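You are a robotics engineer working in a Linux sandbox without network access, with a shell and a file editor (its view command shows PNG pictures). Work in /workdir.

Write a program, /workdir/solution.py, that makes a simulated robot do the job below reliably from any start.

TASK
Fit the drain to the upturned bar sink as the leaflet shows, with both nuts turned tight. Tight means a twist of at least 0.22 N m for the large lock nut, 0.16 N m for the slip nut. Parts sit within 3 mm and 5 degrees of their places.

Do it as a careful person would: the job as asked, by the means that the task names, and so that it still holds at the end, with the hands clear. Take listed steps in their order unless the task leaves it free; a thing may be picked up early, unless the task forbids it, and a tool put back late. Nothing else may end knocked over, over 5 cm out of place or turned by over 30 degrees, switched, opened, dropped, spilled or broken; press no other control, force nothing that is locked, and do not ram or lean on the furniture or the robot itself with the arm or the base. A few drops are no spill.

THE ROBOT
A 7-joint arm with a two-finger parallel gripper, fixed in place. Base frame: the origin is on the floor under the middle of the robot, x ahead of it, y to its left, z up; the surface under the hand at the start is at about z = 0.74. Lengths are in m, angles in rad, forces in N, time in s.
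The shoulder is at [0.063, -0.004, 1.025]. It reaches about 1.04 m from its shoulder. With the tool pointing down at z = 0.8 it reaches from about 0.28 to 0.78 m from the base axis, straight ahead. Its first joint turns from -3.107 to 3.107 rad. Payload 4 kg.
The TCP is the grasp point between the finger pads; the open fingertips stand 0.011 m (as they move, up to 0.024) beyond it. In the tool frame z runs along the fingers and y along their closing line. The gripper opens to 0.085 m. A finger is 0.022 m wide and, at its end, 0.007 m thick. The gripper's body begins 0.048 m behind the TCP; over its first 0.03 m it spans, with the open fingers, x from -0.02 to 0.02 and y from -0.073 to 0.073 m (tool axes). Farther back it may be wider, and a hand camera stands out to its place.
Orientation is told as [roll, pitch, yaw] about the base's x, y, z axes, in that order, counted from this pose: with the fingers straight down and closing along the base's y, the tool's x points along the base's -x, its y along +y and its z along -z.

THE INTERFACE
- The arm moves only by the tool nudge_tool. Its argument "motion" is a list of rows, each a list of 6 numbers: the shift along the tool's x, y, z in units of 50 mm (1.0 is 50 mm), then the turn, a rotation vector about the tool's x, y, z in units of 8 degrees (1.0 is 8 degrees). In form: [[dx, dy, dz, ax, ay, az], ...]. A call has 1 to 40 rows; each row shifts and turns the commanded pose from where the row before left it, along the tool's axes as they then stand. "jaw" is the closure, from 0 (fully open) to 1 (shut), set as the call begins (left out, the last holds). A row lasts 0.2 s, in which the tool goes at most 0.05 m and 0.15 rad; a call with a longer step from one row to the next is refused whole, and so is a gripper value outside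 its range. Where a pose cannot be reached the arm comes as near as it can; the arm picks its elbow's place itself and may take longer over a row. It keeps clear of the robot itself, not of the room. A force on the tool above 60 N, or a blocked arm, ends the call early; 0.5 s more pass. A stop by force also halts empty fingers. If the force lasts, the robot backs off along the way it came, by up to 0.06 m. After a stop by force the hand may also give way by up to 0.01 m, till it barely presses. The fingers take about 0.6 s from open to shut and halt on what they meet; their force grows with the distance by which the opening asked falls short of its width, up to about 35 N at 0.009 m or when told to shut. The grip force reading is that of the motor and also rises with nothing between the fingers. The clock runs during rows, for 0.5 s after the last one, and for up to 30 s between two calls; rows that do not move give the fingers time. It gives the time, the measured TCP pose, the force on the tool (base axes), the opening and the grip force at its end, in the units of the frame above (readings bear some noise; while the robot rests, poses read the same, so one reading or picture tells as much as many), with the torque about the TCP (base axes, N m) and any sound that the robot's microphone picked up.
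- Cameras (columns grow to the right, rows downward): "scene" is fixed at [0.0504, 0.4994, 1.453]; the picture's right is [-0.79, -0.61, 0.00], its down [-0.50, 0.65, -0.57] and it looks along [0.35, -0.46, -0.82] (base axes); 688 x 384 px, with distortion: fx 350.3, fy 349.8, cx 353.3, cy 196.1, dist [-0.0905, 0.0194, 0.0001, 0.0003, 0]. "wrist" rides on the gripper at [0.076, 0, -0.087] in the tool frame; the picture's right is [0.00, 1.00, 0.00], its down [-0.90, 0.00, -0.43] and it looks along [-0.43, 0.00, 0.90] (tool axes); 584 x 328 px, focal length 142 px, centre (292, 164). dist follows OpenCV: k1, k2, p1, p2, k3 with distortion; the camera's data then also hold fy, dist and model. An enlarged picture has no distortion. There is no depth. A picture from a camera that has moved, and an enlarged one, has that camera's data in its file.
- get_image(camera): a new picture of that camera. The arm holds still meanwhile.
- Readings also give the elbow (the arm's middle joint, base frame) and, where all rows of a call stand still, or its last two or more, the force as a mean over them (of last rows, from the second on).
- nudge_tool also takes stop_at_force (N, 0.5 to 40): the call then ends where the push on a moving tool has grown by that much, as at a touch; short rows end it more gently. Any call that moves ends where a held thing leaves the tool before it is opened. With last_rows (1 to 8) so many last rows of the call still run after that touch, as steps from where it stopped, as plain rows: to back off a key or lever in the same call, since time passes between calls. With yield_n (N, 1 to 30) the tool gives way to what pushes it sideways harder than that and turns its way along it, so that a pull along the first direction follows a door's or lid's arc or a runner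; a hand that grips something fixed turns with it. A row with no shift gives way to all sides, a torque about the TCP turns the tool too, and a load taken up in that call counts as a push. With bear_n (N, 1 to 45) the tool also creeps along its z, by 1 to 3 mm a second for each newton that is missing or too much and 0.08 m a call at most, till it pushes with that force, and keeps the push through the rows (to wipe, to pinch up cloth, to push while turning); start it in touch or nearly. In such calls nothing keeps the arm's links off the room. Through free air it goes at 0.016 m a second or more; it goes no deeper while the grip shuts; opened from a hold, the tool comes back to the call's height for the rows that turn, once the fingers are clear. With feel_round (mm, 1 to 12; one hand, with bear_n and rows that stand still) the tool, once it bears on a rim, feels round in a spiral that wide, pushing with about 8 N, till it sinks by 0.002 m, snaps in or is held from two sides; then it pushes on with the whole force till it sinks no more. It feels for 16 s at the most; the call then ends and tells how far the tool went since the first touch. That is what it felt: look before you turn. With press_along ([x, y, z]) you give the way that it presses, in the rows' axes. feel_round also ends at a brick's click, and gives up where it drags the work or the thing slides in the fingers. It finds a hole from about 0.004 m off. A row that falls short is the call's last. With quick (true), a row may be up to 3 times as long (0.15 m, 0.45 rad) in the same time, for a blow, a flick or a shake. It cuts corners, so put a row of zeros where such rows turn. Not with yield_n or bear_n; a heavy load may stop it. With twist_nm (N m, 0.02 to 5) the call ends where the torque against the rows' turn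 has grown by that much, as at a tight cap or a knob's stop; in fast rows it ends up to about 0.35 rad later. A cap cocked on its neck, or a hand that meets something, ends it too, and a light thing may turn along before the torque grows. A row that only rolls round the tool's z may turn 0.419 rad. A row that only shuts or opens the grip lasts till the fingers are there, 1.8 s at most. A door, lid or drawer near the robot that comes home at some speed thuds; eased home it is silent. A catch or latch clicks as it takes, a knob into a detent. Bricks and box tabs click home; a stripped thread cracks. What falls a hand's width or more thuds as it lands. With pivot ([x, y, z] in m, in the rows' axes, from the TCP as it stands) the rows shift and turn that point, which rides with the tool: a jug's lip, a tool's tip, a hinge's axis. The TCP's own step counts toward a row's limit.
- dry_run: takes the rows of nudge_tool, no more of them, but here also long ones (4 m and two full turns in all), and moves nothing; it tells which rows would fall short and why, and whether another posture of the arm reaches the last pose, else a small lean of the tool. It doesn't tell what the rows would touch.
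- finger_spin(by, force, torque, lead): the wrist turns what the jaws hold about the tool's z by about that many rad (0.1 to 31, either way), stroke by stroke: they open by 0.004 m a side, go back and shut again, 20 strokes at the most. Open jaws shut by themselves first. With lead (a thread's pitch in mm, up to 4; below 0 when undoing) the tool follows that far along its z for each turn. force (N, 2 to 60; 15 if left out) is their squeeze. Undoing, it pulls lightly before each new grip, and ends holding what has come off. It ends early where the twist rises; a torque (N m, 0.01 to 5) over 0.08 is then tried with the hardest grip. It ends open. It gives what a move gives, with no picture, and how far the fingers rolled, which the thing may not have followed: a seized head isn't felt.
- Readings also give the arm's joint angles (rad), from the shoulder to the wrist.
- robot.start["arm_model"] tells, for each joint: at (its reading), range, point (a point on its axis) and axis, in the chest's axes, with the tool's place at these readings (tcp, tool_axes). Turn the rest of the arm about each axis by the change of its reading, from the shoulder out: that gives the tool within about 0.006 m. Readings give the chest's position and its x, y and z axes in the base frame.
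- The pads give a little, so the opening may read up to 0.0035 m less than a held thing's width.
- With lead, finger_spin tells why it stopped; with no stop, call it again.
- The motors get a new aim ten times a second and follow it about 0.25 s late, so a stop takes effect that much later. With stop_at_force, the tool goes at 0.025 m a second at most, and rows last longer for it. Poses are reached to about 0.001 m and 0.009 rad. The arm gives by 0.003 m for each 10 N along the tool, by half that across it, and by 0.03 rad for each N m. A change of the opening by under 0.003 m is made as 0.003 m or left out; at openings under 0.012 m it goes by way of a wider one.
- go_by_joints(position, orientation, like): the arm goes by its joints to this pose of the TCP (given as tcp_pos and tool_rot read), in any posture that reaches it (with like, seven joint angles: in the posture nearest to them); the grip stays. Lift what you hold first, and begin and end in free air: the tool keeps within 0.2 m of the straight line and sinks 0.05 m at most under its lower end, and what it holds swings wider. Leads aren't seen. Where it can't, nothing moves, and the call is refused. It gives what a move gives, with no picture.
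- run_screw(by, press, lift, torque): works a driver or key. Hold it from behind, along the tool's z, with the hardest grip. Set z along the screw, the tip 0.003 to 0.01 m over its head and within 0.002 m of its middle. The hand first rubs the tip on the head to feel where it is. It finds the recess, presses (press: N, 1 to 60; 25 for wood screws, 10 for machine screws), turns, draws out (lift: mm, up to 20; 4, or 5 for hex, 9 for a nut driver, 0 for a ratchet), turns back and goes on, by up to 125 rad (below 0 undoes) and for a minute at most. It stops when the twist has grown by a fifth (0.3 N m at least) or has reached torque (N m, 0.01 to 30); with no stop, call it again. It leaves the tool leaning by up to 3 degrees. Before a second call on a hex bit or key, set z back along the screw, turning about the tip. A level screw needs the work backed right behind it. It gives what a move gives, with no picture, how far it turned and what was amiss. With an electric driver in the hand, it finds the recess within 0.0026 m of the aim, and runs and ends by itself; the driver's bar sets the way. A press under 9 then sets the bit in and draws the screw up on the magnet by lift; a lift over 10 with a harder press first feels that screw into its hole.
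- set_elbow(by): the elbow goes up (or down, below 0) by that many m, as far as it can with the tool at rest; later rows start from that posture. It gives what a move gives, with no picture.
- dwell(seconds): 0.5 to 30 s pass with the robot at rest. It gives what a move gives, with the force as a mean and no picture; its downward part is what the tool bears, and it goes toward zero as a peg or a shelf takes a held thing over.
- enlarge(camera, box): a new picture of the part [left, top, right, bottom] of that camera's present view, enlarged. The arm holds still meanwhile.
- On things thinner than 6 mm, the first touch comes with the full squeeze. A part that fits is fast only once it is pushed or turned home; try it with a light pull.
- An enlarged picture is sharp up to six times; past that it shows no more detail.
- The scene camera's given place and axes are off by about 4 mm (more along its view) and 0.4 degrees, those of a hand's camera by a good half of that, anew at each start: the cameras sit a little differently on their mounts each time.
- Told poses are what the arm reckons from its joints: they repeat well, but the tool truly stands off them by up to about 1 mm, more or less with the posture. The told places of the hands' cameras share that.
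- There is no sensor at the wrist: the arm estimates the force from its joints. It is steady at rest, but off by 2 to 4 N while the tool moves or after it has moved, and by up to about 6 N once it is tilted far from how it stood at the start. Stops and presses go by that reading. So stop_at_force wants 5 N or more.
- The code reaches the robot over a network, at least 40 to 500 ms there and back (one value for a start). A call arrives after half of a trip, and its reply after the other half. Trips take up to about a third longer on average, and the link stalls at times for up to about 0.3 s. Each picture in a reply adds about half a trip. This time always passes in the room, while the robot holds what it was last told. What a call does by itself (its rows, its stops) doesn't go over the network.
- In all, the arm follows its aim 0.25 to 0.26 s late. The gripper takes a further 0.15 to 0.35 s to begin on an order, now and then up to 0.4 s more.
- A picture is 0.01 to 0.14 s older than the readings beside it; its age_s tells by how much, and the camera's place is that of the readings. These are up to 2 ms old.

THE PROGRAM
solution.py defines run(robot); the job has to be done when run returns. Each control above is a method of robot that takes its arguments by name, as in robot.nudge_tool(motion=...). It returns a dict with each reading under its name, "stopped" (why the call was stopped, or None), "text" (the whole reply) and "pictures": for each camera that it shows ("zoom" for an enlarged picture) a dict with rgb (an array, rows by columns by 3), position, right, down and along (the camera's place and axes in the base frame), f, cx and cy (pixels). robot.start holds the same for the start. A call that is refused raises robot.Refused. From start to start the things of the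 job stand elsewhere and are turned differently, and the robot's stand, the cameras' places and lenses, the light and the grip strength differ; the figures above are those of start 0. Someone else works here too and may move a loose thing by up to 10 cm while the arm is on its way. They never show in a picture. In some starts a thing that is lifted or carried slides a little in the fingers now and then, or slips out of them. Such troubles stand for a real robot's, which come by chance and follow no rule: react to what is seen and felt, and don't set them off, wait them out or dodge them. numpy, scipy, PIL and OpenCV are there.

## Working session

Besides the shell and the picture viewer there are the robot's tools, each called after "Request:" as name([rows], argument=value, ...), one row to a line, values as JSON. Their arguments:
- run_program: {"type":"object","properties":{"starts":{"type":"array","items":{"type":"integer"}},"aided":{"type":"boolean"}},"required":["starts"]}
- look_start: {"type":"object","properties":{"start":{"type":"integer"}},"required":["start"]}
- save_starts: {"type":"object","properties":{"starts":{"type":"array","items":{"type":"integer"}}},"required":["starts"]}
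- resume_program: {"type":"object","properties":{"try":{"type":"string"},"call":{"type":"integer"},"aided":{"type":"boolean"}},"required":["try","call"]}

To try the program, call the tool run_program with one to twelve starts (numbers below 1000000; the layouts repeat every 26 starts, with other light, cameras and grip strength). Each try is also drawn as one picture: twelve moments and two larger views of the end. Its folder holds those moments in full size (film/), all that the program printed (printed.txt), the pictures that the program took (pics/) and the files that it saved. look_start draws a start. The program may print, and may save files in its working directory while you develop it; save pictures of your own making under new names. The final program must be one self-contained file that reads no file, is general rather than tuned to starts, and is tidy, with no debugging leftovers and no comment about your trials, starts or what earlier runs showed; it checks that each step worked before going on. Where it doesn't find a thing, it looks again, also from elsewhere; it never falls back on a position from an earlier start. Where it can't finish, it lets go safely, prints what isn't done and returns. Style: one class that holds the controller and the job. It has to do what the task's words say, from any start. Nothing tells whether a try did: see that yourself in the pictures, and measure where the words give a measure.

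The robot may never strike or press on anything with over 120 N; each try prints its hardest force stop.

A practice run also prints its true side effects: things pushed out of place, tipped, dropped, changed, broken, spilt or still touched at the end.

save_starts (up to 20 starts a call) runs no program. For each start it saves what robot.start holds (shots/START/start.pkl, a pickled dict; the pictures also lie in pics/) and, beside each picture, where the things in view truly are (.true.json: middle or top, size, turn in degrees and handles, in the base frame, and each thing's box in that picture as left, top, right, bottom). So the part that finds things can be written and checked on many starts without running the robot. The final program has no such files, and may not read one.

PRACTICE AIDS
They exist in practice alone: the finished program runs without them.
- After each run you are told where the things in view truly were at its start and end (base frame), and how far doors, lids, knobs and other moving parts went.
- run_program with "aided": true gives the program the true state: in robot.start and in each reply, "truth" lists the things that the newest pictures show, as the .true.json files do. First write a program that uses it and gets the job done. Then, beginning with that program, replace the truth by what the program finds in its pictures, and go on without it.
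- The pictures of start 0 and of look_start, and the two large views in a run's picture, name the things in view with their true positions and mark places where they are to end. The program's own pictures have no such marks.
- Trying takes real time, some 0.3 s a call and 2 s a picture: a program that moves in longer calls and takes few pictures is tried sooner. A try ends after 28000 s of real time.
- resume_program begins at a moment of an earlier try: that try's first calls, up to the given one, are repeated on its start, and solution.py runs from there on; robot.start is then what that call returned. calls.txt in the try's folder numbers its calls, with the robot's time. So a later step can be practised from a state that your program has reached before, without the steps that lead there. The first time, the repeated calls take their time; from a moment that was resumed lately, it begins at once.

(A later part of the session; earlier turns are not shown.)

View /workdir/tmp/a.png

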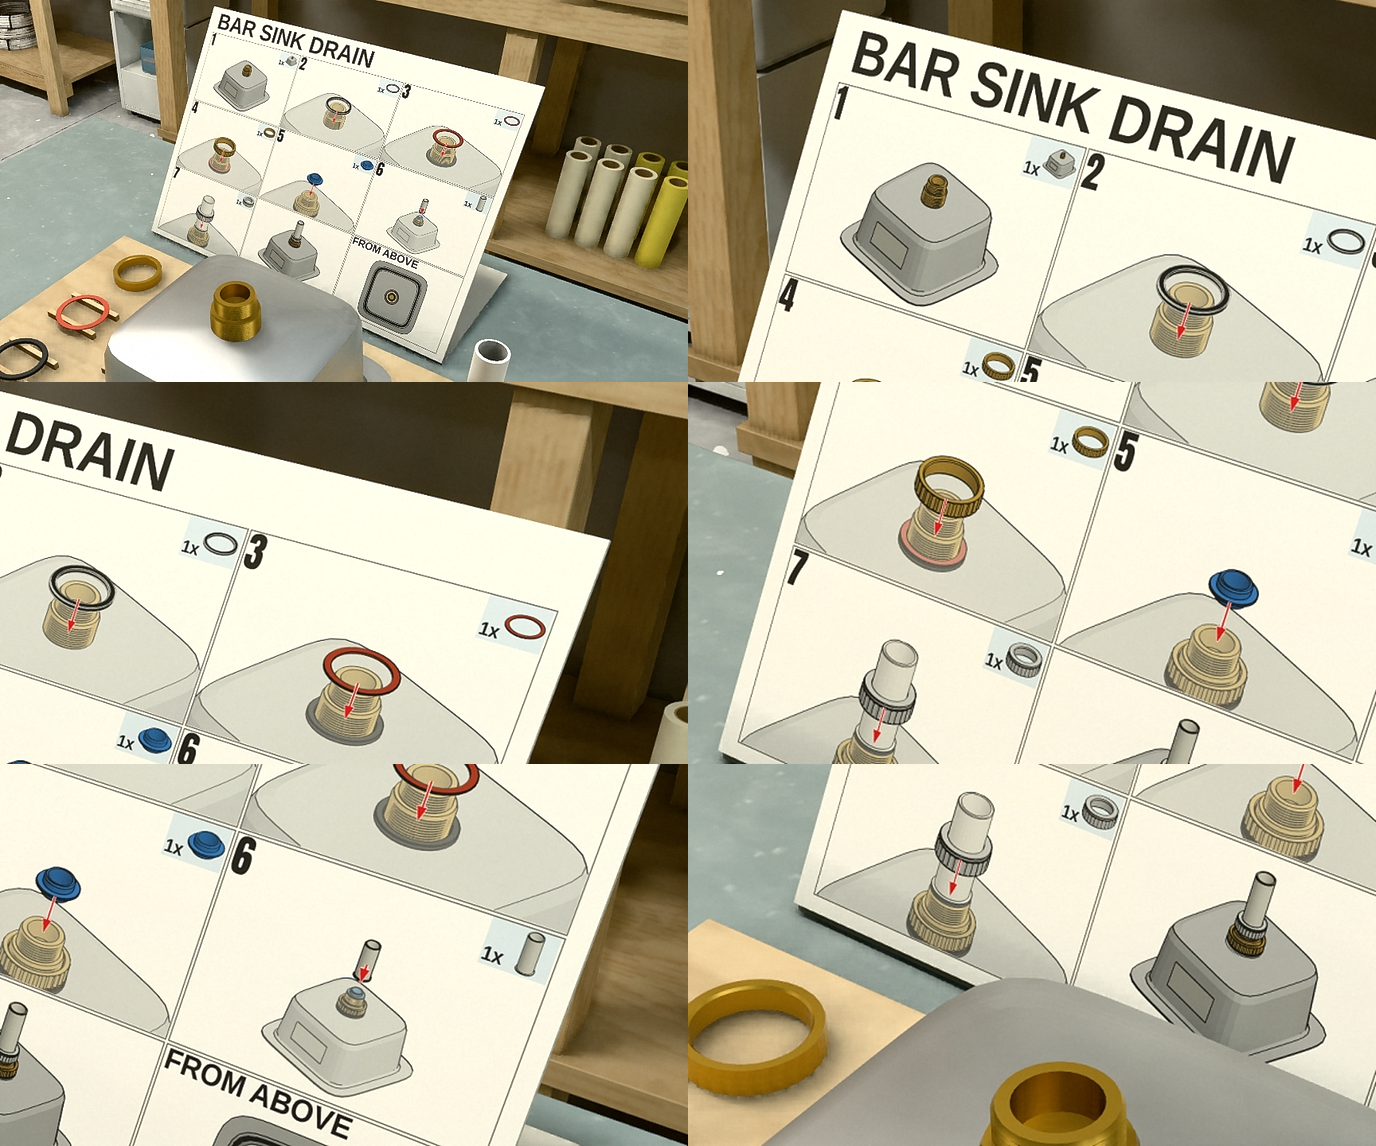

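View /workdir/tmp/b.png

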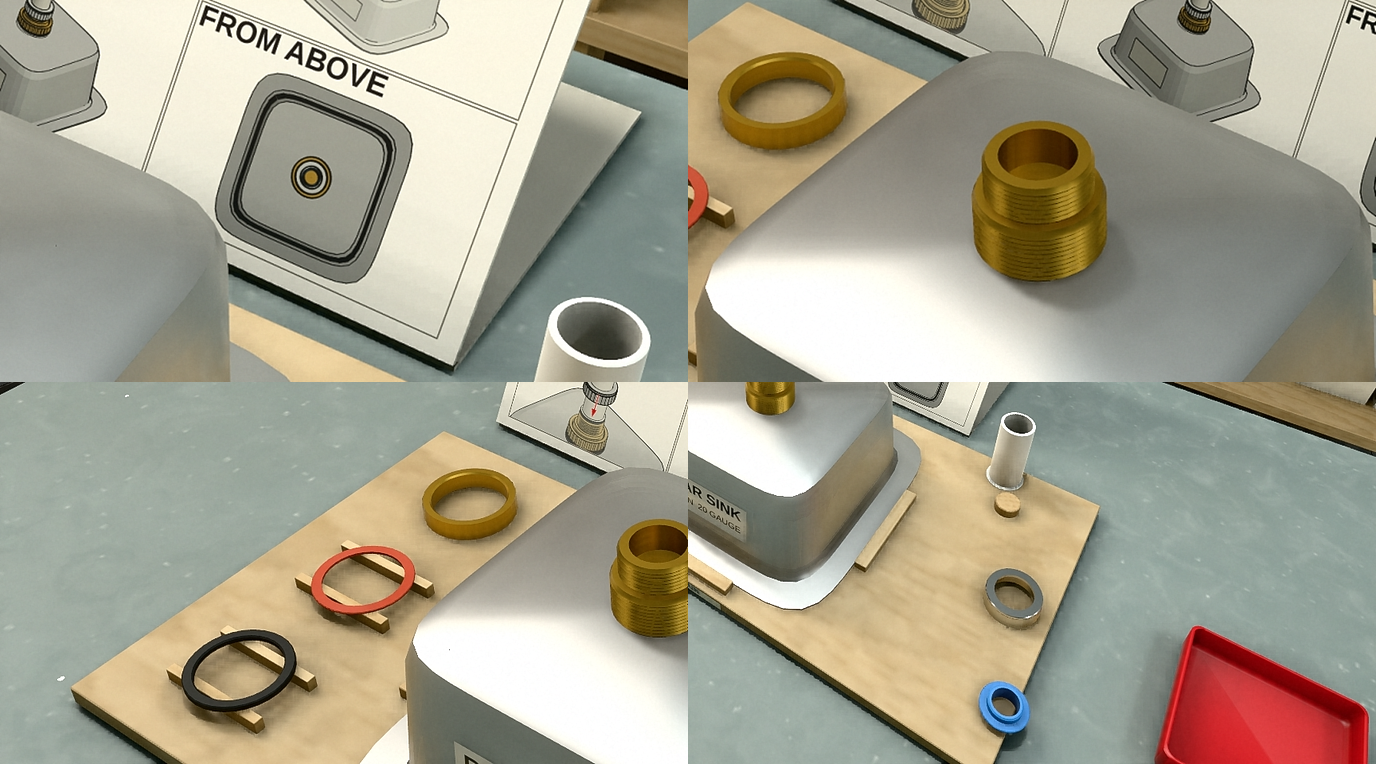

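```bash
cd /workdir
python3 - <<'E'
import pickle,numpy as np
for s in range(26):
    d=pickle.load(open(f'shots/{s}/start.pkl','rb'))
    q=d['joint angles']; m=d['arm_model']; w=d['pictures']['wrist']
    print(s,q,'j7-j1-j3 %.2f'%(q[6]-q[0]+q[2]),d['tool_rot'],m['point'][0],np.round(w['position']-np.array(d['tcp_pos']),4), round(d['pictures']['scene']['f']))
E
cat > base.py <<'E'
import numpy as np, cv2
from scipy.spatial.transform import Rotation as Rot
R0=np.diag([-1.,1,-1])
def Rof(rpy): return Rot.from_euler('xyz',rpy).as_matrix()@R0
def Rz(a): return Rot.from_rotvec([0,0,a]).as_matrix()
def ori(yaw,tilt=0):
    return Rz(yaw)@Rot.from_rotvec([0,-tilt,0]).as_matrix()@R0
class B:
    def __init__(s,robot):
        s.r=robot; s.truth={}; s.take(robot.start)
    def take(s,r):
        s.last=r
        if 'tcp_pos' in r:
            s.p=np.array(r['tcp_pos']); s.R=Rof(r['tool_rot']); s.st=r
        for t in r.get('truth',[]) or []: s.truth[t['name']]=t
        return r
    def show(s,tag=''):
        r=s.st
        print(tag,'t',r['time'],'p',r['tcp_pos'],'rot',r['tool_rot'],'F',r['force'],'M',r['moment'],'w',r['grip_width'],'ff',r['finger_force'],'stop',r['stopped'])
    def rows(s,p,R,step=0.04,ang=0.13,p0=None,R0_=None):
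        p0=s.p if p0 is None else p0; Ra=s.R if R0_ is None else R0_
        rv=Rot.from_matrix(Ra.T@R).as_rotvec(); d=np.array(p)-p0
        n=int(max(1,np.ceil(np.linalg.norm(d)/step),np.ceil(np.linalg.norm(rv)/ang)))
        out=[]
        for i in range(n):
            Ri=Ra@Rot.from_rotvec(rv*i/n).as_matrix()
            out.append(list(Ri.T@d/n/0.05)+list(rv/n/np.radians(8)))
        return [[float(x) for x in r] for r in out]
    def go(s,p,R=None,step=0.04,**k):
        R=s.R if R is None else R
        rows=s.rows(p,R,step)
        while rows:
            s.take(s.r.nudge_tool(motion=rows[:40],**k)); rows=rows[40:]
            if s.st['stopped']: break
        return s.st
    def jaw(s,j,n=5):
        return s.take(s.r.nudge_tool(motion=[[0]*6]*n,jaw=float(j)))
    def cam(s):
        return s.p+s.R@np.array([0.0756,0,-0.0865])
    def zoom(s,pt,half=0.05,camera='wrist'):
        if camera=='wrist':
            c=s.cam(); ax=s.R@np.array([[0,1,0],[-0.9026,0,-0.4305],[-0.4305,0,0.9026]]).T
            v=(np.array(pt)-c)@ax; f=142.5; u=292+f*v[0]/v[2]; w=164+f*v[1]/v[2]
        else:
            c=s.r.start['pictures']['scene']; v=(np.array(pt)-c['position'])@np.array([c['right'],c['down'],c['along']]).T
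            f=c['f']; x,y=v[:2]/v[2]; k=1+c['dist'][0]*(x*x+y*y); u=c['cx']+f*x*k; w=c['cy']+f*y*k
        h=f*half/v[2]
        return s.take(s.r.enlarge(camera=camera,box=[float(u-h),float(w-h),float(u+h),float(w+h)]))['pictures']['zoom']
E
cat > e1.py <<'E'
def run(robot):
    b=B(robot); T=dict(b.truth)
    r=b.go([0.5,-0.2,1.1],ori(0)); print(r['text']); print(r.keys(), list(r.get('pictures',{})))
    b.show(); b.go([0.5,-0.2,1.1],ori(0)); b.show()
    b.go([0.5,-0.2,1.1],ori(0)); b.show()
    b.take(robot.get_image(camera='wrist'))
    for j in (0.1,0.2,0.3,0.4,0.5,0.6,0.7,0.8,0.9,1.0,0):
        b.jaw(j); b.show('jaw %.1f'%j)
    for n,t in T.items():
        c=np.array(t['centre']); c[2]=t['foot_top_z'][1]
        rad=np.arctan2(c[1],c[0]-0.06); u=np.array([np.cos(rad),np.sin(rad),0])
        p=c+[0,0,0.05]-0.03*u
        if n=='flanged tailpiece': p-=0.04*u
        b.go([b.p[0],b.p[1],0.98]); b.go([p[0],p[1],0.98],ori(rad)); b.go(p,ori(rad)); b.show(n); print(b.st['joint angles'])
        b.zoom(t['centre'] if n!='upturned bar sink' else c-[0,0,0.02],0.045)
        b.zoom(t['centre'] if n!='upturned bar sink' else c-[0,0,0.02],0.045,'scene')
    b.take(robot.get_image(camera='wrist'))
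E
cat base.py e1.py > solution.py
```

```text
0 [0.696, 0.237, -0.03, 1.318, 0.007, 1.587, 2.416] j7-j1-j3 1.69 [0.0, 0.0, 0.0] [0.06, 0.0, -0.1284] [-0.0756  0.0002  0.0865] 350
1 [-1.059, 0.07, 0.009, 1.447, 0.0, 1.625, -2.073] j7-j1-j3 -1.01 [0.002, 0.0, 0.0] [0.06, 0.0, -0.1284] [-0.075  -0.0002  0.0866] 274
2 [-0.709, 0.335, -1.335, 1.459, 0.326, 1.599, 2.538] j7-j1-j3 1.91 [0.0, 0.0, 0.0] [0.06, 0.0, -0.1284] [-0.0759  0.0003  0.0863] 284
3 [-0.92, 0.161, 0.007, 1.489, -0.002, 1.492, -2.218] j7-j1-j3 -1.29 [0.0, 0.0, -0.002] [0.06, 0.0, -0.1284] [-0.0755 -0.0002  0.0861] 259
4 [-0.859, 0.047, 0.012, 1.489, -0.002, 1.606, -2.271] j7-j1-j3 -1.40 [0.0, 0.0, 0.0] [0.06, 0.0, -0.1284] [-0.0754  0.0001  0.0868] 256
5 [-0.63, 0.246, 0.232, 1.213, -0.056, 1.688, -2.293] j7-j1-j3 -1.43 [0.0, 0.0, 0.0] [0.06, 0.0, -0.1284] [-0.0759 -0.0005  0.0868] 318
6 [1.918, -0.454, 1.248, 1.587, 0.433, 1.695, 2.494] j7-j1-j3 1.82 [0.0, -0.002, -0.001] [0.06, 0.0, -0.1284] [-0.0761 -0.0001  0.0864] 303
7 [-0.934, 0.274, 0.045, 1.487, -0.012, 1.381, -2.162] j7-j1-j3 -1.18 [-0.002, 0.0, 0.0] [0.06, 0.0, -0.1284] [-0.0752  0.0003  0.0866] 340
8 [-0.463, 0.374, -1.086, 1.398, 0.332, 1.56, 2.543] j7-j1-j3 1.92 [-0.002, -0.004, -0.002] [0.06, 0.0, -0.1284] [-0.0765  0.0007  0.0866] 274
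9 [-0.122, 0.227, 0.497, 1.374, -0.106, 1.567, -2.532] j7-j1-j3 -1.91 [0.0, 0.0, 0.0] [0.06, 0.0, -0.1284] [-0.0752  0.0001  0.0867] 293
10 [0.358, 0.028, -0.208, 1.504, 0.007, 1.611, 2.581] j7-j1-j3 2.01 [-0.002, 0.0, 0.004] [0.06, 0.0, -0.1284] [-0.0759 -0.0006  0.0863] 236
11 [1.85, -0.586, 1.14, 1.511, 0.552, 1.855, 2.527] j7-j1-j3 1.82 [0.0, 0.0, -0.002] [0.06, 0.0, -0.1284] [-0.0755 -0.0004  0.0865] 337
12 [-0.403, 0.464, 0.471, 1.237, -0.208, 1.485, -2.292] j7-j1-j3 -1.42 [0.0, -0.002, 0.002] [0.06, 0.0, -0.1284] [-0.0756  0.0005  0.0861] 300
13 [0.791, 0.555, 1.658, 1.396, -0.565, 1.765, -2.379] j7-j1-j3 -1.51 [0.0, 0.0, 0.0] [0.06, 0.0, -0.1284] [-0.0755 -0.0001  0.0865] 273
14 [-0.944, 0.058, 0.002, 1.428, 0.0, 1.655, -2.197] j7-j1-j3 -1.25 [0.0, 0.0, 0.0] [0.06, 0.0, -0.1284] [-0.0759  0.0006  0.0866] 236
15 [2.044, -0.461, 1.251, 1.595, 0.44, 1.688, 2.368] j7-j1-j3 1.57 [0.0, 0.0, 0.0] [0.06, 0.0, -0.1284] [-0.0762  0.0004  0.0862] 351
16 [0.147, 0.22, 0.56, 1.321, -0.117, 1.634, -2.747] j7-j1-j3 -2.33 [0.0, 0.0, 0.0] [0.06, 0.0, -0.1284] [-0.0762 -0.0001  0.0865] 236
17 [-0.101, 0.297, -0.752, 1.396, 0.201, 1.527, 2.503] j7-j1-j3 1.85 [0.0, 0.0, 0.0] [0.06, 0.0, -0.1284] [-0.0754  0.      0.0868] 282
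18 [-0.506, 0.241, 0.333, 1.26, -0.079, 1.653, -2.318] j7-j1-j3 -1.48 [0.0, 0.0, 0.0] [0.06, 0.0, -0.1284] [-0.0757 -0.0003  0.0863] 275
19 [0.944, 0.625, 1.656, 1.59, -0.623, 1.602, -2.435] j7-j1-j3 -1.72 [-0.002, -0.002, 0.0] [0.06, 0.0, -0.1284] [-0.0752  0.0003  0.0865] 236
20 [0.22, 0.023, -0.218, 1.513, 0.005, 1.606, 2.704] j7-j1-j3 2.27 [0.0, 0.0, 0.0] [0.06, 0.0, -0.1284] [-0.0757  0.0003  0.0864] 272
21 [-0.445, 0.454, 0.361, 1.248, -0.155, 1.468, -2.353] j7-j1-j3 -1.55 [0.0, 0.002, 0.0] [0.06, 0.0, -0.1284] [-0.0748  0.0002  0.0863] 245
22 [1.899, -0.56, 1.166, 1.534, 0.522, 1.813, 2.48] j7-j1-j3 1.75 [0.003, 0.003, -0.004] [0.06, 0.0, -0.1284] [-0.0747  0.0001  0.0866] 299
23 [0.23, 0.023, -0.216, 1.492, 0.005, 1.627, 2.695] j7-j1-j3 2.25 [0.0, 0.0, 0.0] [0.06, 0.0, -0.1284] [-0.0756  0.0004  0.0867] 246
24 [1.929, -0.501, 1.227, 1.623, 0.473, 1.686, 2.456] j7-j1-j3 1.75 [0.0, 0.0, 0.0] [0.06, 0.0, -0.1284] [-0.0752 -0.0007  0.0865] 352
25 [0.857, 0.578, 1.67, 1.452, -0.583, 1.723, -2.41] j7-j1-j3 -1.60 [0.0, 0.0, -0.002] [0.06, 0.0, -0.1284] [-0.0762  0.0007  0.0864] 269
```

Request:
run_program(starts=[22], aided=true)

```text
start 22: the program ran to its end; ended at 70 s after 51 calls; force stops 0; side effects: none; picture: runs/005_start22/film.png
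truly, at the start (base frame, m): rubber gasket middle [0.515, 0.015, 0.764], turned -90.0 degrees; fiber ring middle [0.605, 0.015, 0.763], turned -90.0 degrees; collared washer middle [0.511, -0.482, 0.761], turned 100.0 degrees; flanged tailpiece middle [0.732, -0.399, 0.791], turned 75.0 degrees; large lock nut middle [0.695, 0.015, 0.76], turned -90.0 degrees; slip nut middle [0.601, -0.455, 0.761], turned 26.0 degrees; upturned bar sink middle [0.605, -0.2, 0.822], turned -90.0 degrees
truly, at the end (base frame, m): rubber gasket middle [0.515, 0.015, 0.764], turned -90.0 degrees; fiber ring middle [0.605, 0.015, 0.763], turned -90.0 degrees; collared washer middle [0.511, -0.482, 0.761], turned 100.0 degrees; flanged tailpiece middle [0.732, -0.399, 0.791], turned 75.0 degrees; large lock nut middle [0.695, 0.015, 0.76], turned -90.0 degrees; slip nut middle [0.601, -0.455, 0.761], turned 26.0 degrees; upturned bar sink middle [0.605, -0.2, 0.822], turned -90.0 degrees; sink drain board middle [0.605, -0.2, 0.752], turned -90.0 degrees; leaflet middle [0.877, -0.136, 0.873], turned -92.0 degrees
, 0.002, -0.001] F [1.1, 1.5, 1.9] M [-0.3, 0.16, 0.12] w 0.06 ff 0.1 stop None
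jaw 0.4 t 11.7 p [0.5001, -0.1998, 1.0998] rot [0.0, 0.002, -0.001] F [1.2, 1.5, 2.0] M [-0.3, 0.16, 0.12] w 0.0512 ff 0.1 stop None
jaw 0.5 t 13.8 p [0.5001, -0.1998, 1.0998] rot [0.0, 0.002, -0.001] F [1.2, 1.4, 1.9] M [-0.29, 0.16, 0.12] w 0.042 ff 0.1 stop None
jaw 0.6 t 15.8 p [0.5001, -0.1998, 1.0998] rot [0.0, 0.002, -0.001] F [1.2, 1.4, 1.9] M [-0.29, 0.16, 0.11] w 0.034 ff 0.2 stop None
jaw 0.7 t 17.8 p [0.5001, -0.1998, 1.0998] rot [0.0, 0.002, -0.001] F [1.2, 1.4, 1.9] M [-0.29, 0.16, 0.12] w 0.0252 ff 0.1 stop None
jaw 0.8 t 19.9 p [0.5001, -0.1998, 1.0998] rot [0.0, 0.002, -0.001] F [1.2, 1.4, 1.9] M [-0.29, 0.16, 0.12] w 0.0172 ff 0.1 stop None
jaw 0.9 t 21.9 p [0.5001, -0.1998, 1.0998] rot [0.0, 0.002, -0.001] F [1.2, 1.4, 1.9] M [-0.29, 0.15, 0.11] w 0.0084 ff 0.0 stop None
jaw 1.0 t 24.0 p [0.5001, -0.1998, 1.0998] rot [0.0, 0.002, -0.001] F [1.3, 1.3, 1.9] M [-0.27, 0.17, 0.12] w 0.0 ff 29.8 stop None
jaw 0.0 t 26.4 p [0.5001, -0.1998, 1.0998] rot [0.0, 0.002, -0.001] F [1.1, 1.4, 1.9] M [-0.28, 0.16, 0.12] w 0.0852 ff 0.1 stop None
rubber gasket t 31.3 p [0.4855, 0.0146, 0.8157] rot [0.005, -0.005, 0.042] F [-1.7, -0.5, 1.9] M [-0.03, -0.12, -0.12] w 0.0852 ff 0.1 stop None
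[2.381, -1.086, 1.785, 1.929, 1.168, 1.218, 2.14]
fiber ring t 36.3 p [0.5751, 0.0147, 0.8147] rot [0.0, 0.0, 0.024] F [0.4, 1.5, 3.1] M [-0.26, 0.21, 0.17] w 0.0852 ff 0.0 stop None
[2.501, -1.169, 1.826, 1.6, 1.162, 1.325, 2.309]
collared washer t 43.4 p [0.4891, -0.4611, 0.8174] rot [-0.003, 0.002, -0.818] F [-0.5, 2.8, -0.4] M [-0.39, 0.08, 0.05] w 0.0852 ff 0.1 stop None
[1.862, -1.269, 1.874, 1.075, 1.162, 1.464, 2.595]
flanged tailpiece t 48.8 p [0.6712, -0.3633, 0.8789] rot [-0.005, 0.002, -0.533] F [-0.2, 1.6, 2.6] M [-0.42, -0.17, 0.02] w 0.0852 ff 0.1 stop None
[2.471, -1.326, 1.864, 0.269, 1.229, 1.733, 3.019]
large lock nut t 55.4 p [0.6655, 0.015, 0.8155] rot [0.002, -0.003, 0.021] F [1.1, 2.3, 1.4] M [-0.28, 0.25, -0.2] w 0.0852 ff 0.1 stop None
[2.634, -1.405, 1.569, 1.213, 1.417, 1.625, 2.452]
slip nut t 62.5 p [0.5784, -0.4351, 0.8197] rot [0.002, 0.0, -0.705] F [-1.4, 2.3, 2.8] M [-0.36, -0.1, 0.04] w 0.0852 ff 0.0 stop None
[2.091, -1.424, 1.583, 0.778, 1.457, 1.667, 2.704]
upturned bar sink t 69.1 p [0.5772, -0.1885, 0.9416] rot [0.002, 0.001, -0.349] F [0.0, 1.6, 2.4] M [-0.22, -0.08, -0.04] w 0.0852 ff 0.1 stop None
[2.187, -1.178, 1.496, 1.299, 1.206, 1.742, 2.403]
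```

```bash
cd /workdir; head -32 runs/005_start22/printed.txt; ls runs/005_start22/pics | grep png | tr '\n' ' '; cat > tmp/sheet.py <<'E'
import cv2,glob,numpy as np,sys
# usage: sheet.py out cols height files...
out,cols,h=sys.argv[1],int(sys.argv[2]),int(sys.argv[3]); fs=sys.argv[4:]
ims=[]
for f in fs:
    im=cv2.imread(f); im=cv2.resize(im,(int(im.shape[1]*h/im.shape[0]),h),interpolation=cv2.INTER_AREA if im.shape[0]>h else cv2.INTER_CUBIC)
    cv2.putText(im,f.split('/')[-1][:-4],(4,14),0,0.45,(0,255,255),1); ims.append(im)
w=max(i.shape[1] for i in ims)
ims=[np.pad(i,((0,0),(0,w-i.shape[1]),(0,0))) for i in ims]
while len(ims)%cols: ims.append(np.zeros_like(ims[0]))
cv2.imwrite(out,np.vstack([np.hstack(ims[i:i+cols]) for i in range(0,len(ims),cols)]))
E
python3 tmp/sheet.py tmp/a.png 3 328 $(ls runs/005_start22/pics/*zoom.png | awk 'NR%2==1') $(ls runs/005_start22/pics/*wrist.png | sed -n '2p;$p'); cat $(ls runs/005_start22/pics/*zoom.json | head -1)
```

```text
time: 1.9
tcp_pos: [0.5002, -0.1998, 1.0998]
tool_rot: [0.003, 0.003, -0.004]
force: [0.9, 1.4, 2.6]
moment: [-0.22, 0.1, 0.14]
grip_width: 0.0852
finger_force: 0.1
joint angles: [2.049, -0.864, 1.461, 1.182, 0.922, 1.902, 2.897]
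elbow: [0.215, -0.275, 1.3031]
joints allow a turn about the tool's z of: [6.283, -0.175]
chest position: [-0.0001, -0.0, 1.0247]
chest axes: [[1.0, 0.0, 0.0], [0.0, 1.0, 0.0], [0.0, 0.0, 1.0]]
dict_keys(['stopped', 'text', 'time', 'tcp_pos', 'tool_rot', 'force', 'moment', 'grip_width', 'finger_force', 'joint angles', 'elbow', "joints allow a turn about the tool's z of", 'chest position', 'chest axes', 'truth', 'pictures']) []
 t 1.9 p [0.5002, -0.1998, 1.0998] rot [0.003, 0.003, -0.004] F [0.9, 1.4, 2.6] M [-0.22, 0.1, 0.14] w 0.0852 ff 0.1 stop None
 t 2.8 p [0.5002, -0.1999, 1.1009] rot [-0.008, -0.003, 0.007] F [0.7, 0.8, 0.7] M [-0.16, 0.09, 0.05] w 0.0852 ff 0.0 stop None
 t 3.6 p [0.5001, -0.1997, 1.0996] rot [0.0, 0.002, -0.001] F [1.2, 1.5, 2.0] M [-0.3, 0.17, 0.12] w 0.0852 ff 0.0 stop None
jaw 0.1 t 5.6 p [0.5001, -0.1998, 1.0998] rot [0.0, 0.002, -0.001] F [1.1, 1.5, 1.9] M [-0.3, 0.17, 0.11] w 0.0772 ff 0.1 stop None
jaw 0.2 t 7.6 p [0.5001, -0.1998, 1.0998] rot [0.0, 0.002, -0.001] F [1.2, 1.5, 1.9] M [-0.3, 0.17, 0.13] w 0.068 ff 0.0 stop None
jaw 0.3 t 9.7 p [0.5001, -0.1998, 1.0998] rot [0.0, 0.002, -0.001] F [1.1, 1.5, 1.9] M [-0.3, 0.16, 0.12] w 0.06 ff 0.1 stop None
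jaw 0.4 t 11.7 p [0.5001, -0.1998, 1.0998] rot [0.0, 0.002, -0.001] F [1.2, 1.5, 2.0] M [-0.3, 0.16, 0.12] w 0.0512 ff 0.1 stop None
jaw 0.5 t 13.8 p [0.5001, -0.1998, 1.0998] rot [0.0, 0.002, -0.001] F [1.2, 1.4, 1.9] M [-0.29, 0.16, 0.12] w 0.042 ff 0.1 stop None
jaw 0.6 t 15.8 p [0.5001, -0.1998, 1.0998] rot [0.0, 0.002, -0.001] F [1.2, 1.4, 1.9] M [-0.29, 0.16, 0.11] w 0.034 ff 0.2 stop None
jaw 0.7 t 17.8 p [0.5001, -0.1998, 1.0998] rot [0.0, 0.002, -0.001] F [1.2, 1.4, 1.9] M [-0.29, 0.16, 0.12] w 0.0252 ff 0.1 stop None
jaw 0.8 t 19.9 p [0.5001, -0.1998, 1.0998] rot [0.0, 0.002, -0.001] F [1.2, 1.4, 1.9] M [-0.29, 0.16, 0.12] w 0.0172 ff 0.1 stop None
jaw 0.9 t 21.9 p [0.5001, -0.1998, 1.0998] rot [0.0, 0.002, -0.001] F [1.2, 1.4, 1.9] M [-0.29, 0.15, 0.11] w 0.0084 ff 0.0 stop None
jaw 1.0 t 24.0 p [0.5001, -0.1998, 1.0998] rot [0.0, 0.002, -0.001] F [1.3, 1.3, 1.9] M [-0.27, 0.17, 0.12] w 0.0 ff 29.8 stop None
jaw 0.0 t 26.4 p [0.5001, -0.1998, 1.0998] rot [0.0, 0.002, -0.001] F [1.1, 1.4, 1.9] M [-0.28, 0.16, 0.12] w 0.0852 ff 0.1 stop None
rubber gasket t 31.3 p [0.4855, 0.0146, 0.8157] rot [0.005, -0.005, 0.042] F [-1.7, -0.5, 1.9] M [-0.03, -0.12, -0.12] w 0.0852 ff 0.1 stop None
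[2.381, -1.086, 1.785, 1.929, 1.168, 1.218, 2.14]
fiber ring t 36.3 p [0.5751, 0.0147, 0.8147] rot [0.0, 0.0, 0.024] F [0.4, 1.5, 3.1] M [-0.26, 0.21, 0.17] w 0.0852 ff 0.0 stop None
[2.501, -1.169, 1.826, 1.6, 1.162, 1.325, 2.309]
collared washer t 43.4 p [0.4891, -0.4611, 0.8174] rot [-0.003, 0.002, -0.818] F [-0.5, 2.8, -0.4] M [-0.39, 0.08, 0.05] w 0.0852 ff 0.1 stop None
000_scene.png 000_wrist.png 004_wrist.png 024_zoom.png 025_zoom.png 030_zoom.png 031_zoom.png 036_zoom.png 037_zoom.png 042_zoom.png 043_zoom.png 048_zoom.png 049_zoom.png 054_zoom.png 055_zoom.png 060_zoom.png 061_zoom.png 062_wrist.png {"position": [0.4102, 0.0108, 0.9017], "right": [-0.0415, 0.9991, 0.0048], "down": [0.8999, 0.0352, 0.4347], "along": [0.4341, 0.0224, -0.9006], "f": 619.9, "cx": 295.9, "cy": 36.1, "age_s": 0.034}
```

View /workdir/tmp/a.png

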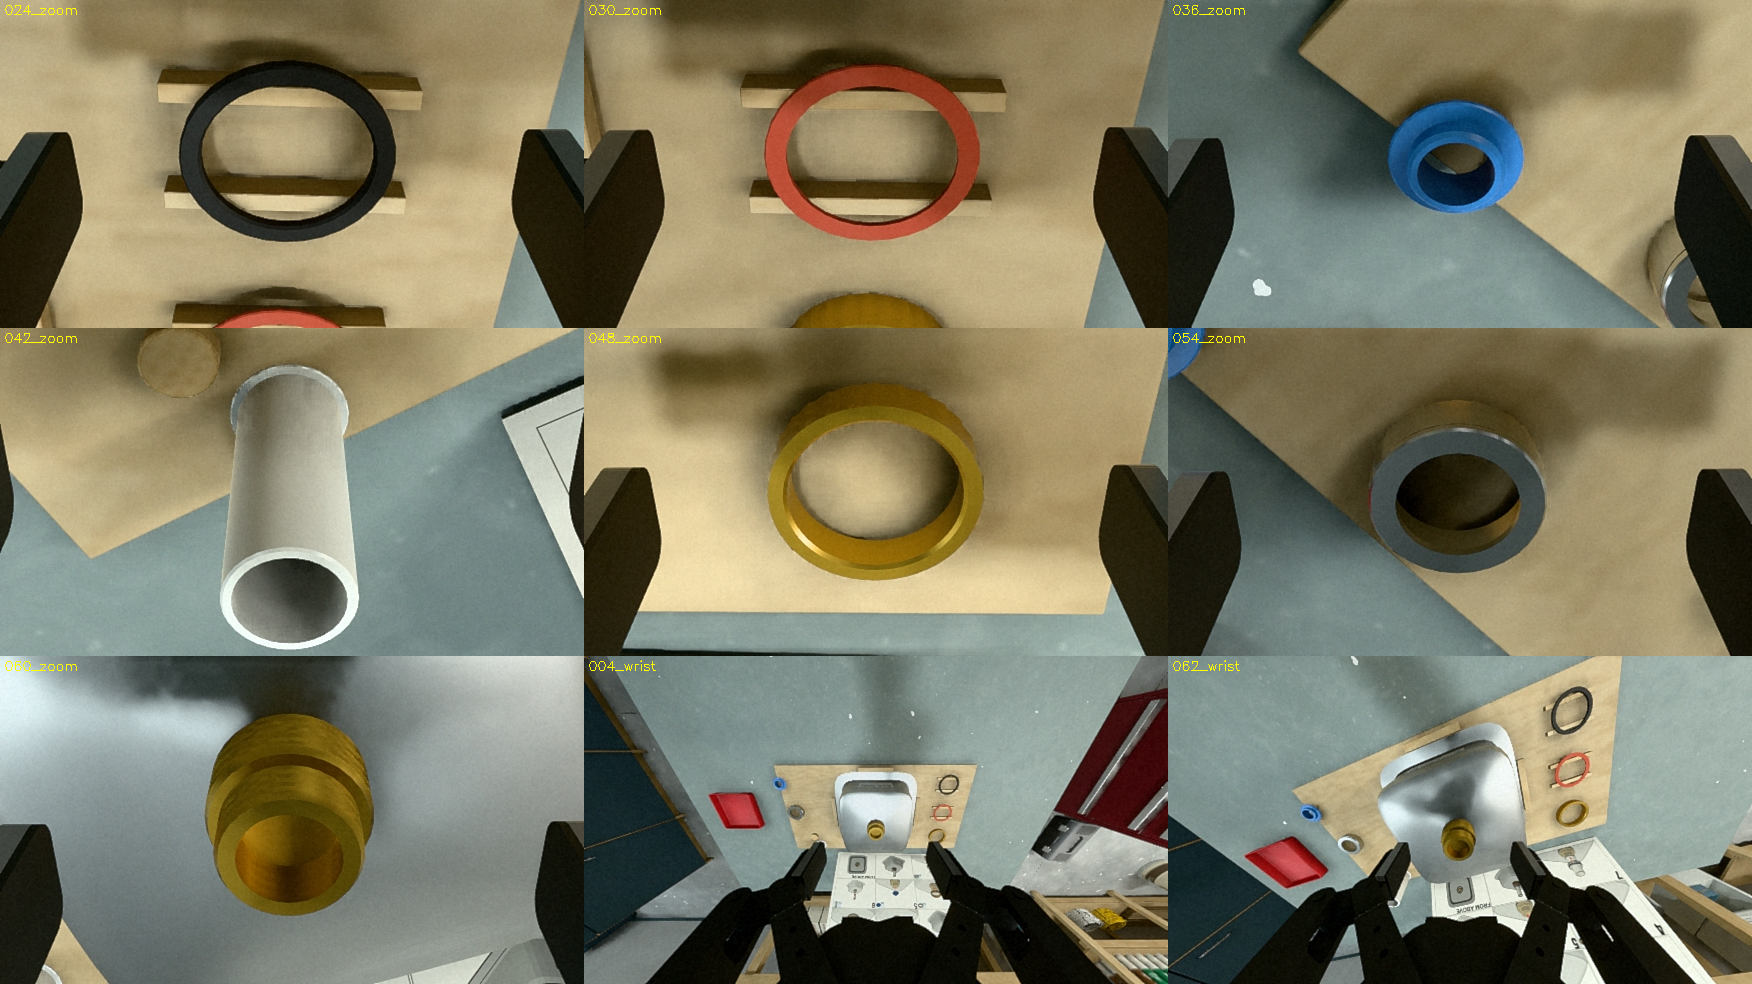

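```bash
cd /workdir; cat > tmp/meas.py <<'E'
import cv2,json,numpy as np
from scipy.optimize import least_squares
from scipy.ndimage import map_coordinates, gaussian_filter
def load(f):
    c=json.load(open(f+'.json')); c={k:(np.array(v) if isinstance(v,list) else v) for k,v in c.items()}
    c['rgb']=cv2.imread(f+'.png')[:,:,::-1].copy(); return c
def proj(c,P):
    v=(P-c['position'])@np.array([c['right'],c['down'],c['along']]).T
    return np.stack([c['cx']+c['f']*v[...,0]/v[...,2],c['cy']+c['f']*v[...,1]/v[...,2]],-1)
def back(c,uv,z):
    uv=np.array(uv,float); d=c['along']+(uv[...,:1]-c['cx'])/c['f']*c['right']+(uv[...,1:]-c['cy'])/c['f']*c['down']
    return c['position']+d*((z-c['position'][2])/d[...,2:])
def fit(c,xy,r,z,a0=0,a1=360,win=0.0012):
    im=gaussian_filter(c['rgb'].astype(float),(1,1,0)); a=np.radians(np.linspace(a0,a1,90)); x=np.array([*xy,r])
    for it in range(5):
        s=np.linspace(-win,win,41); rr=x[2]+s[None]
        P=np.stack([x[0]+rr*np.cos(a)[:,None],x[1]+rr*np.sin(a)[:,None],np.full((90,41),z)],-1); uv=proj(c,P)
        v=np.stack([map_coordinates(im[...,k],[uv[...,1],uv[...,0]],order=1) for k in range(3)],-1)
        g=np.linalg.norm(np.gradient(v,axis=1),axis=2); k=g.argmax(1); Q=P[np.arange(90),k,:2]
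        f=lambda x:np.linalg.norm(Q-x[:2],axis=1)-x[2]
        x=least_squares(f,x,loss='cauchy',f_scale=1e-4,x_scale=1e-3).x; win=max(win*.7,0.0006)
    return x,np.median(np.abs(f(x)))
if __name__=='__main__':
  D='runs/005_start22/pics/'
  for f,z,pts in [('024',.766,[(180,155),(395,155),(202,152),(374,152)]),('030',.764,[(181,155),(395,155),(202,152),(374,152)]),
    ('036',.768,[(243,168),(333,168),(249,172),(327,172)]),('036',.7625,[(220,157),(355,157)]),('042',.829,[(220,270),(358,270),(231,272),(347,272)]),('042',.756,[(230,82),(349,82)]),
    ('048',.766,[(184,165),(399,165),(198,165),(385,165),(207,163),(380,163)]),('054',.769,[(203,172),(378,172),(228,175),(352,175)]),('060',.891,[(214,198),(364,198),(235,202),(343,202)])]:
    c=load(D+f+'_zoom')
    for i in range(0,len(pts),2):
        A,Bp=back(c,pts[i],z),back(c,pts[i+1],z); r=np.linalg.norm(A-Bp)/2
        x,e=fit(c,(A+Bp)[:2]/2,r,z); print(f,z,'guess D %.1f fit'%(r*2e3),np.round(x[:2],4),'D %.2f'%(x[2]*2e3),'res %.3f'%(e*1e3))
E
python3 tmp/meas.py
python3 - <<'E'
import pickle,numpy as np
from scipy.spatial.transform import Rotation as Rot
def fk(m,q):
    R=np.eye(3);t=np.zeros(3);pts=[]
    for a,p,q0,qi in zip(m['axis'],m['point'],m['at'],q):
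        a=np.array(a);a/=np.linalg.norm(a);p=np.array(p); pts.append(R@p+t)
        Ri=Rot.from_rotvec(a*(qi-q0)).as_matrix(); t=t+R@(p-Ri@p); R=R@Ri
    return R@np.array(m['tcp'])+t,R@np.array(m['tool_axes']).T,np.array(pts)
for s in range(26):
    m=pickle.load(open(f'/workdir/shots/{s}/start.pkl','rb'))['arm_model']
    p,R,pts=fk(m,[0,.3,0,1.3,0,np.pi-1.6,0]); print(s,np.round(p,3),'yaw at j7=0: %.2f'%np.arctan2(-R[1,0],-R[0,0]),np.round(R[:,2],3))
print(np.round(fk(m,[0]*7)[2],4),fk(m,[0]*7)[0],m['range'])
E
python3 tmp/sheet.py tmp/a.png 3 330 $(ls runs/005_start22/pics/*zoom.png | awk 'NR%2==0' | tail -5)
```

```text
024 0.766 guess D 57.6 fit [0.512  0.0132] D 58.88 res 0.155
024 0.766 guess D 45.9 fit [0.5114 0.0133] D 44.71 res 0.237
030 0.764 guess D 58.0 fit [0.6029 0.0135] D 58.35 res 0.083
030 0.764 guess D 46.5 fit [0.6025 0.0136] D 45.47 res 0.235
036 0.768 guess D 23.6 fit [ 0.5084 -0.4798] D 23.98 res 0.251
036 0.768 guess D 20.6 fit [ 0.5096 -0.4814] D 20.47 res 0.034
036 0.7625 guess D 36.6 fit [ 0.509  -0.4808] D 36.62 res 0.062
042 0.829 guess D 31.8 fit [ 0.7317 -0.3986] D 32.04 res 0.055
042 0.829 guess D 26.8 fit [ 0.7322 -0.399 ] D 26.81 res 0.059
042 0.756 guess D 37.1 fit [ 0.7311 -0.3987] D 37.07 res 0.146
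048 0.766 guess D 56.3 fit [0.6931 0.0142] D 56.43 res 0.061
048 0.766 guess D 49.0 fit [0.6922 0.0142] D 46.37 res 0.084
048 0.766 guess D 45.3 fit [0.6922 0.0142] D 46.38 res 0.078
054 0.769 guess D 45.7 fit [ 0.5993 -0.4541] D 46.39 res 0.094
054 0.769 guess D 32.4 fit [ 0.5998 -0.4544] D 32.71 res 0.060
060 0.891 guess D 36.8 fit [ 0.6023 -0.1993] D 37.22 res 0.173
060 0.891 guess D 26.6 fit [ 0.6035 -0.1997] D 26.68 res 0.063
0 [0.499 0.001 0.083] yaw at j7=0: 3.14 [-0.  0. -1.]
1 [0.499 0.001 0.083] yaw at j7=0: -3.14 [-0.  0. -1.]
2 [0.499 0.001 0.083] yaw at j7=0: 3.14 [ 0. -0. -1.]
3 [0.499 0.001 0.083] yaw at j7=0: 3.14 [ 0. -0. -1.]
4 [0.499 0.001 0.083] yaw at j7=0: 3.14 [-0. -0. -1.]
5 [0.499 0.001 0.083] yaw at j7=0: 3.14 [-0.  0. -1.]
6 [0.499 0.001 0.083] yaw at j7=0: 3.14 [-0. -0. -1.]
7 [0.499 0.001 0.083] yaw at j7=0: 3.14 [ 0. -0. -1.]
8 [0.499 0.001 0.083] yaw at j7=0: -3.14 [ 0. -0. -1.]
9 [0.499 0.001 0.083] yaw at j7=0: -3.14 [-0.  0. -1.]
10 [0.499 0.001 0.083] yaw at j7=0: -3.14 [ 0. -0. -1.]
11 [0.499 0.001 0.083] yaw at j7=0: -3.14 [-0.  0. -1.]
12 [0.499 0.001 0.083] yaw at j7=0: -3.14 [ 0.  0. -1.]
13 [0.499 0.001 0.083] yaw at j7=0: 3.14 [-0. -0. -1.]
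14 [0.499 0.001 0.083] yaw at j7=0: -3.14 [ 0. -0. -1.]
15 [0.499 0.001 0.083] yaw at j7=0: 3.14 [-0. -0. -1.]
16 [0.499 0.001 0.083] yaw at j7=0: 3.14 [-0.  0. -1.]
17 [0.499 0.001 0.083] yaw at j7=0: 3.14 [ 0. -0. -1.]
18 [0.499 0.001 0.083] yaw at j7=0: 3.14 [ 0. -0. -1.]
19 [0.499 0.001 0.083] yaw at j7=0: 3.14 [ 0.  0. -1.]
20 [0.499 0.001 0.083] yaw at j7=0: 3.14 [-0.  0. -1.]
21 [0.498 0.001 0.083] yaw at j7=0: 3.14 [ 0.  0. -1.]
22 [0.499 0.001 0.083] yaw at j7=0: -3.14 [ 0.  0. -1.]
23 [0.499 0.001 0.083] yaw at j7=0: -3.14 [-0. -0. -1.]
24 [0.499 0.001 0.083] yaw at j7=0: 3.14 [ 0.  0. -1.]
25 [0.499 0.001 0.083] yaw at j7=0: 3.14 [ 0. -0. -1.]
[[ 0.06    0.     -0.1284]
 [ 0.06   -0.0054  0.    ]
 [ 0.06   -0.0117  0.2103]
 [ 0.0601 -0.0054  0.4207]
 [ 0.0601  0.001   0.6292]
 [ 0.06    0.0012  0.735 ]
 [ 0.06    0.0014  0.9025]] [0.06003209 0.00140078 1.04452853] [[-3.05433, 3.05433], [-2.19911, 2.19911], [-3.05433, 3.05433], [0.03491, 2.53073], [-3.05433, 3.05433], [-2.04204, 2.04204], [-3.05433, 3.05433]]
```

View /workdir/tmp/a.png

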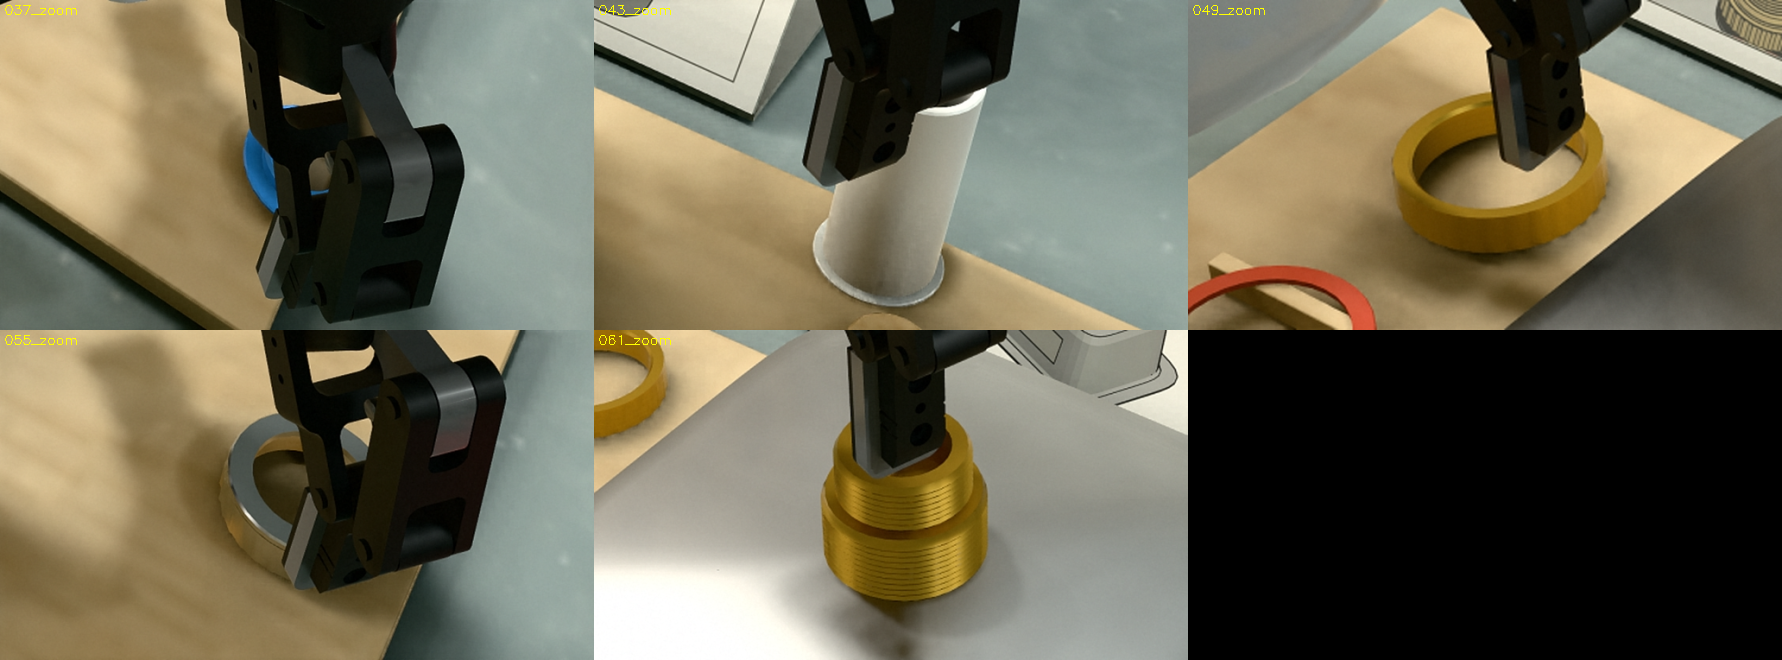

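```bash
cd /workdir
cat >> base.py <<'E'
    def joints(s,p,yaw,tilt=0):
        R=ori(yaw,tilt); rad=np.arctan2(p[1],p[0]-0.06); j7=(np.pi+rad-yaw+np.pi)%(2*np.pi)-np.pi
        rpy=Rot.from_matrix(R@R0.T).as_euler('xyz')
        return s.take(s.r.go_by_joints(position=[float(x) for x in p],orientation=[float(x) for x in rpy],like=[float(rad),0.4,0,1.2,0,1.5,float(j7)]))
    def step(s,d,n=1,**k):
        v=s.R.T@np.array(d,float)/0.05/n
        return s.take(s.r.nudge_tool(motion=[[float(x) for x in v]+[0,0,0]]*n,**k))
    def err(s,p,R):
        return 'dp',np.round((s.p-p)*1e3,1),'dr',np.round(Rot.from_matrix(s.R@R.T).as_rotvec()*1e3)
E
cat > e1.py <<'E'
def run(robot):
    b=B(robot); T=dict(b.truth)
    r=b.joints([0.55,-0.2,1.1],np.pi/2); print(r['text'])
    R=ori(np.pi/2); p=np.array([0.605,-0.2,0.96])
    b.go(p,R); print(*b.err(p,R),b.st['joint angles'])
    for i in range(2): b.take(robot.dwell(seconds=1)); print('dwell',*b.err(p,R))
    for ax in range(3):
        d=np.eye(3)[ax]*0.0003
        for sg in (1,1,1,1,1,-1,-1,-1,-1,-1):
            b.step(sg*d); p=p+sg*d; print(ax,sg,*b.err(p,R),b.st['force'])
    for i in range(4):
        b.step([0.02,0.02,0.02]); b.step([-0.02,-0.02,-0.02]); print('loop',*b.err(p,R),b.st['force'],b.st['moment'])
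    for i in range(4):
        b.go(p,R); print('fix',*b.err(p,R))
    c=np.array(T['rubber gasket']['centre'])
    R=ori(np.pi)
    b.go([c[0],c[1],0.96],R); b.go([c[0],c[1],0.82],R); b.zoom(c); 
    b.jaw(1-0.070/0.085); p=np.array([c[0],c[1],0.758+0.019]); b.go(p,R); b.show(); b.zoom(c); b.zoom(c,0.05,'scene')
    for w in (0.061,0.058,0.055,0.052):
        b.jaw(1-w/0.085); b.show('w %.3f'%w); b.zoom(c); print(b.truth['rubber gasket'])
    b.step([0,0,0.03]); b.show(); b.zoom(c+[0,0,.03]);print(b.truth['rubber gasket']);b.zoom(c+[0,0,.03],0.05,'scene'); print(b.st['joint angles'])
E
cat base.py e1.py > solution.py
```

```text
(no output)
```

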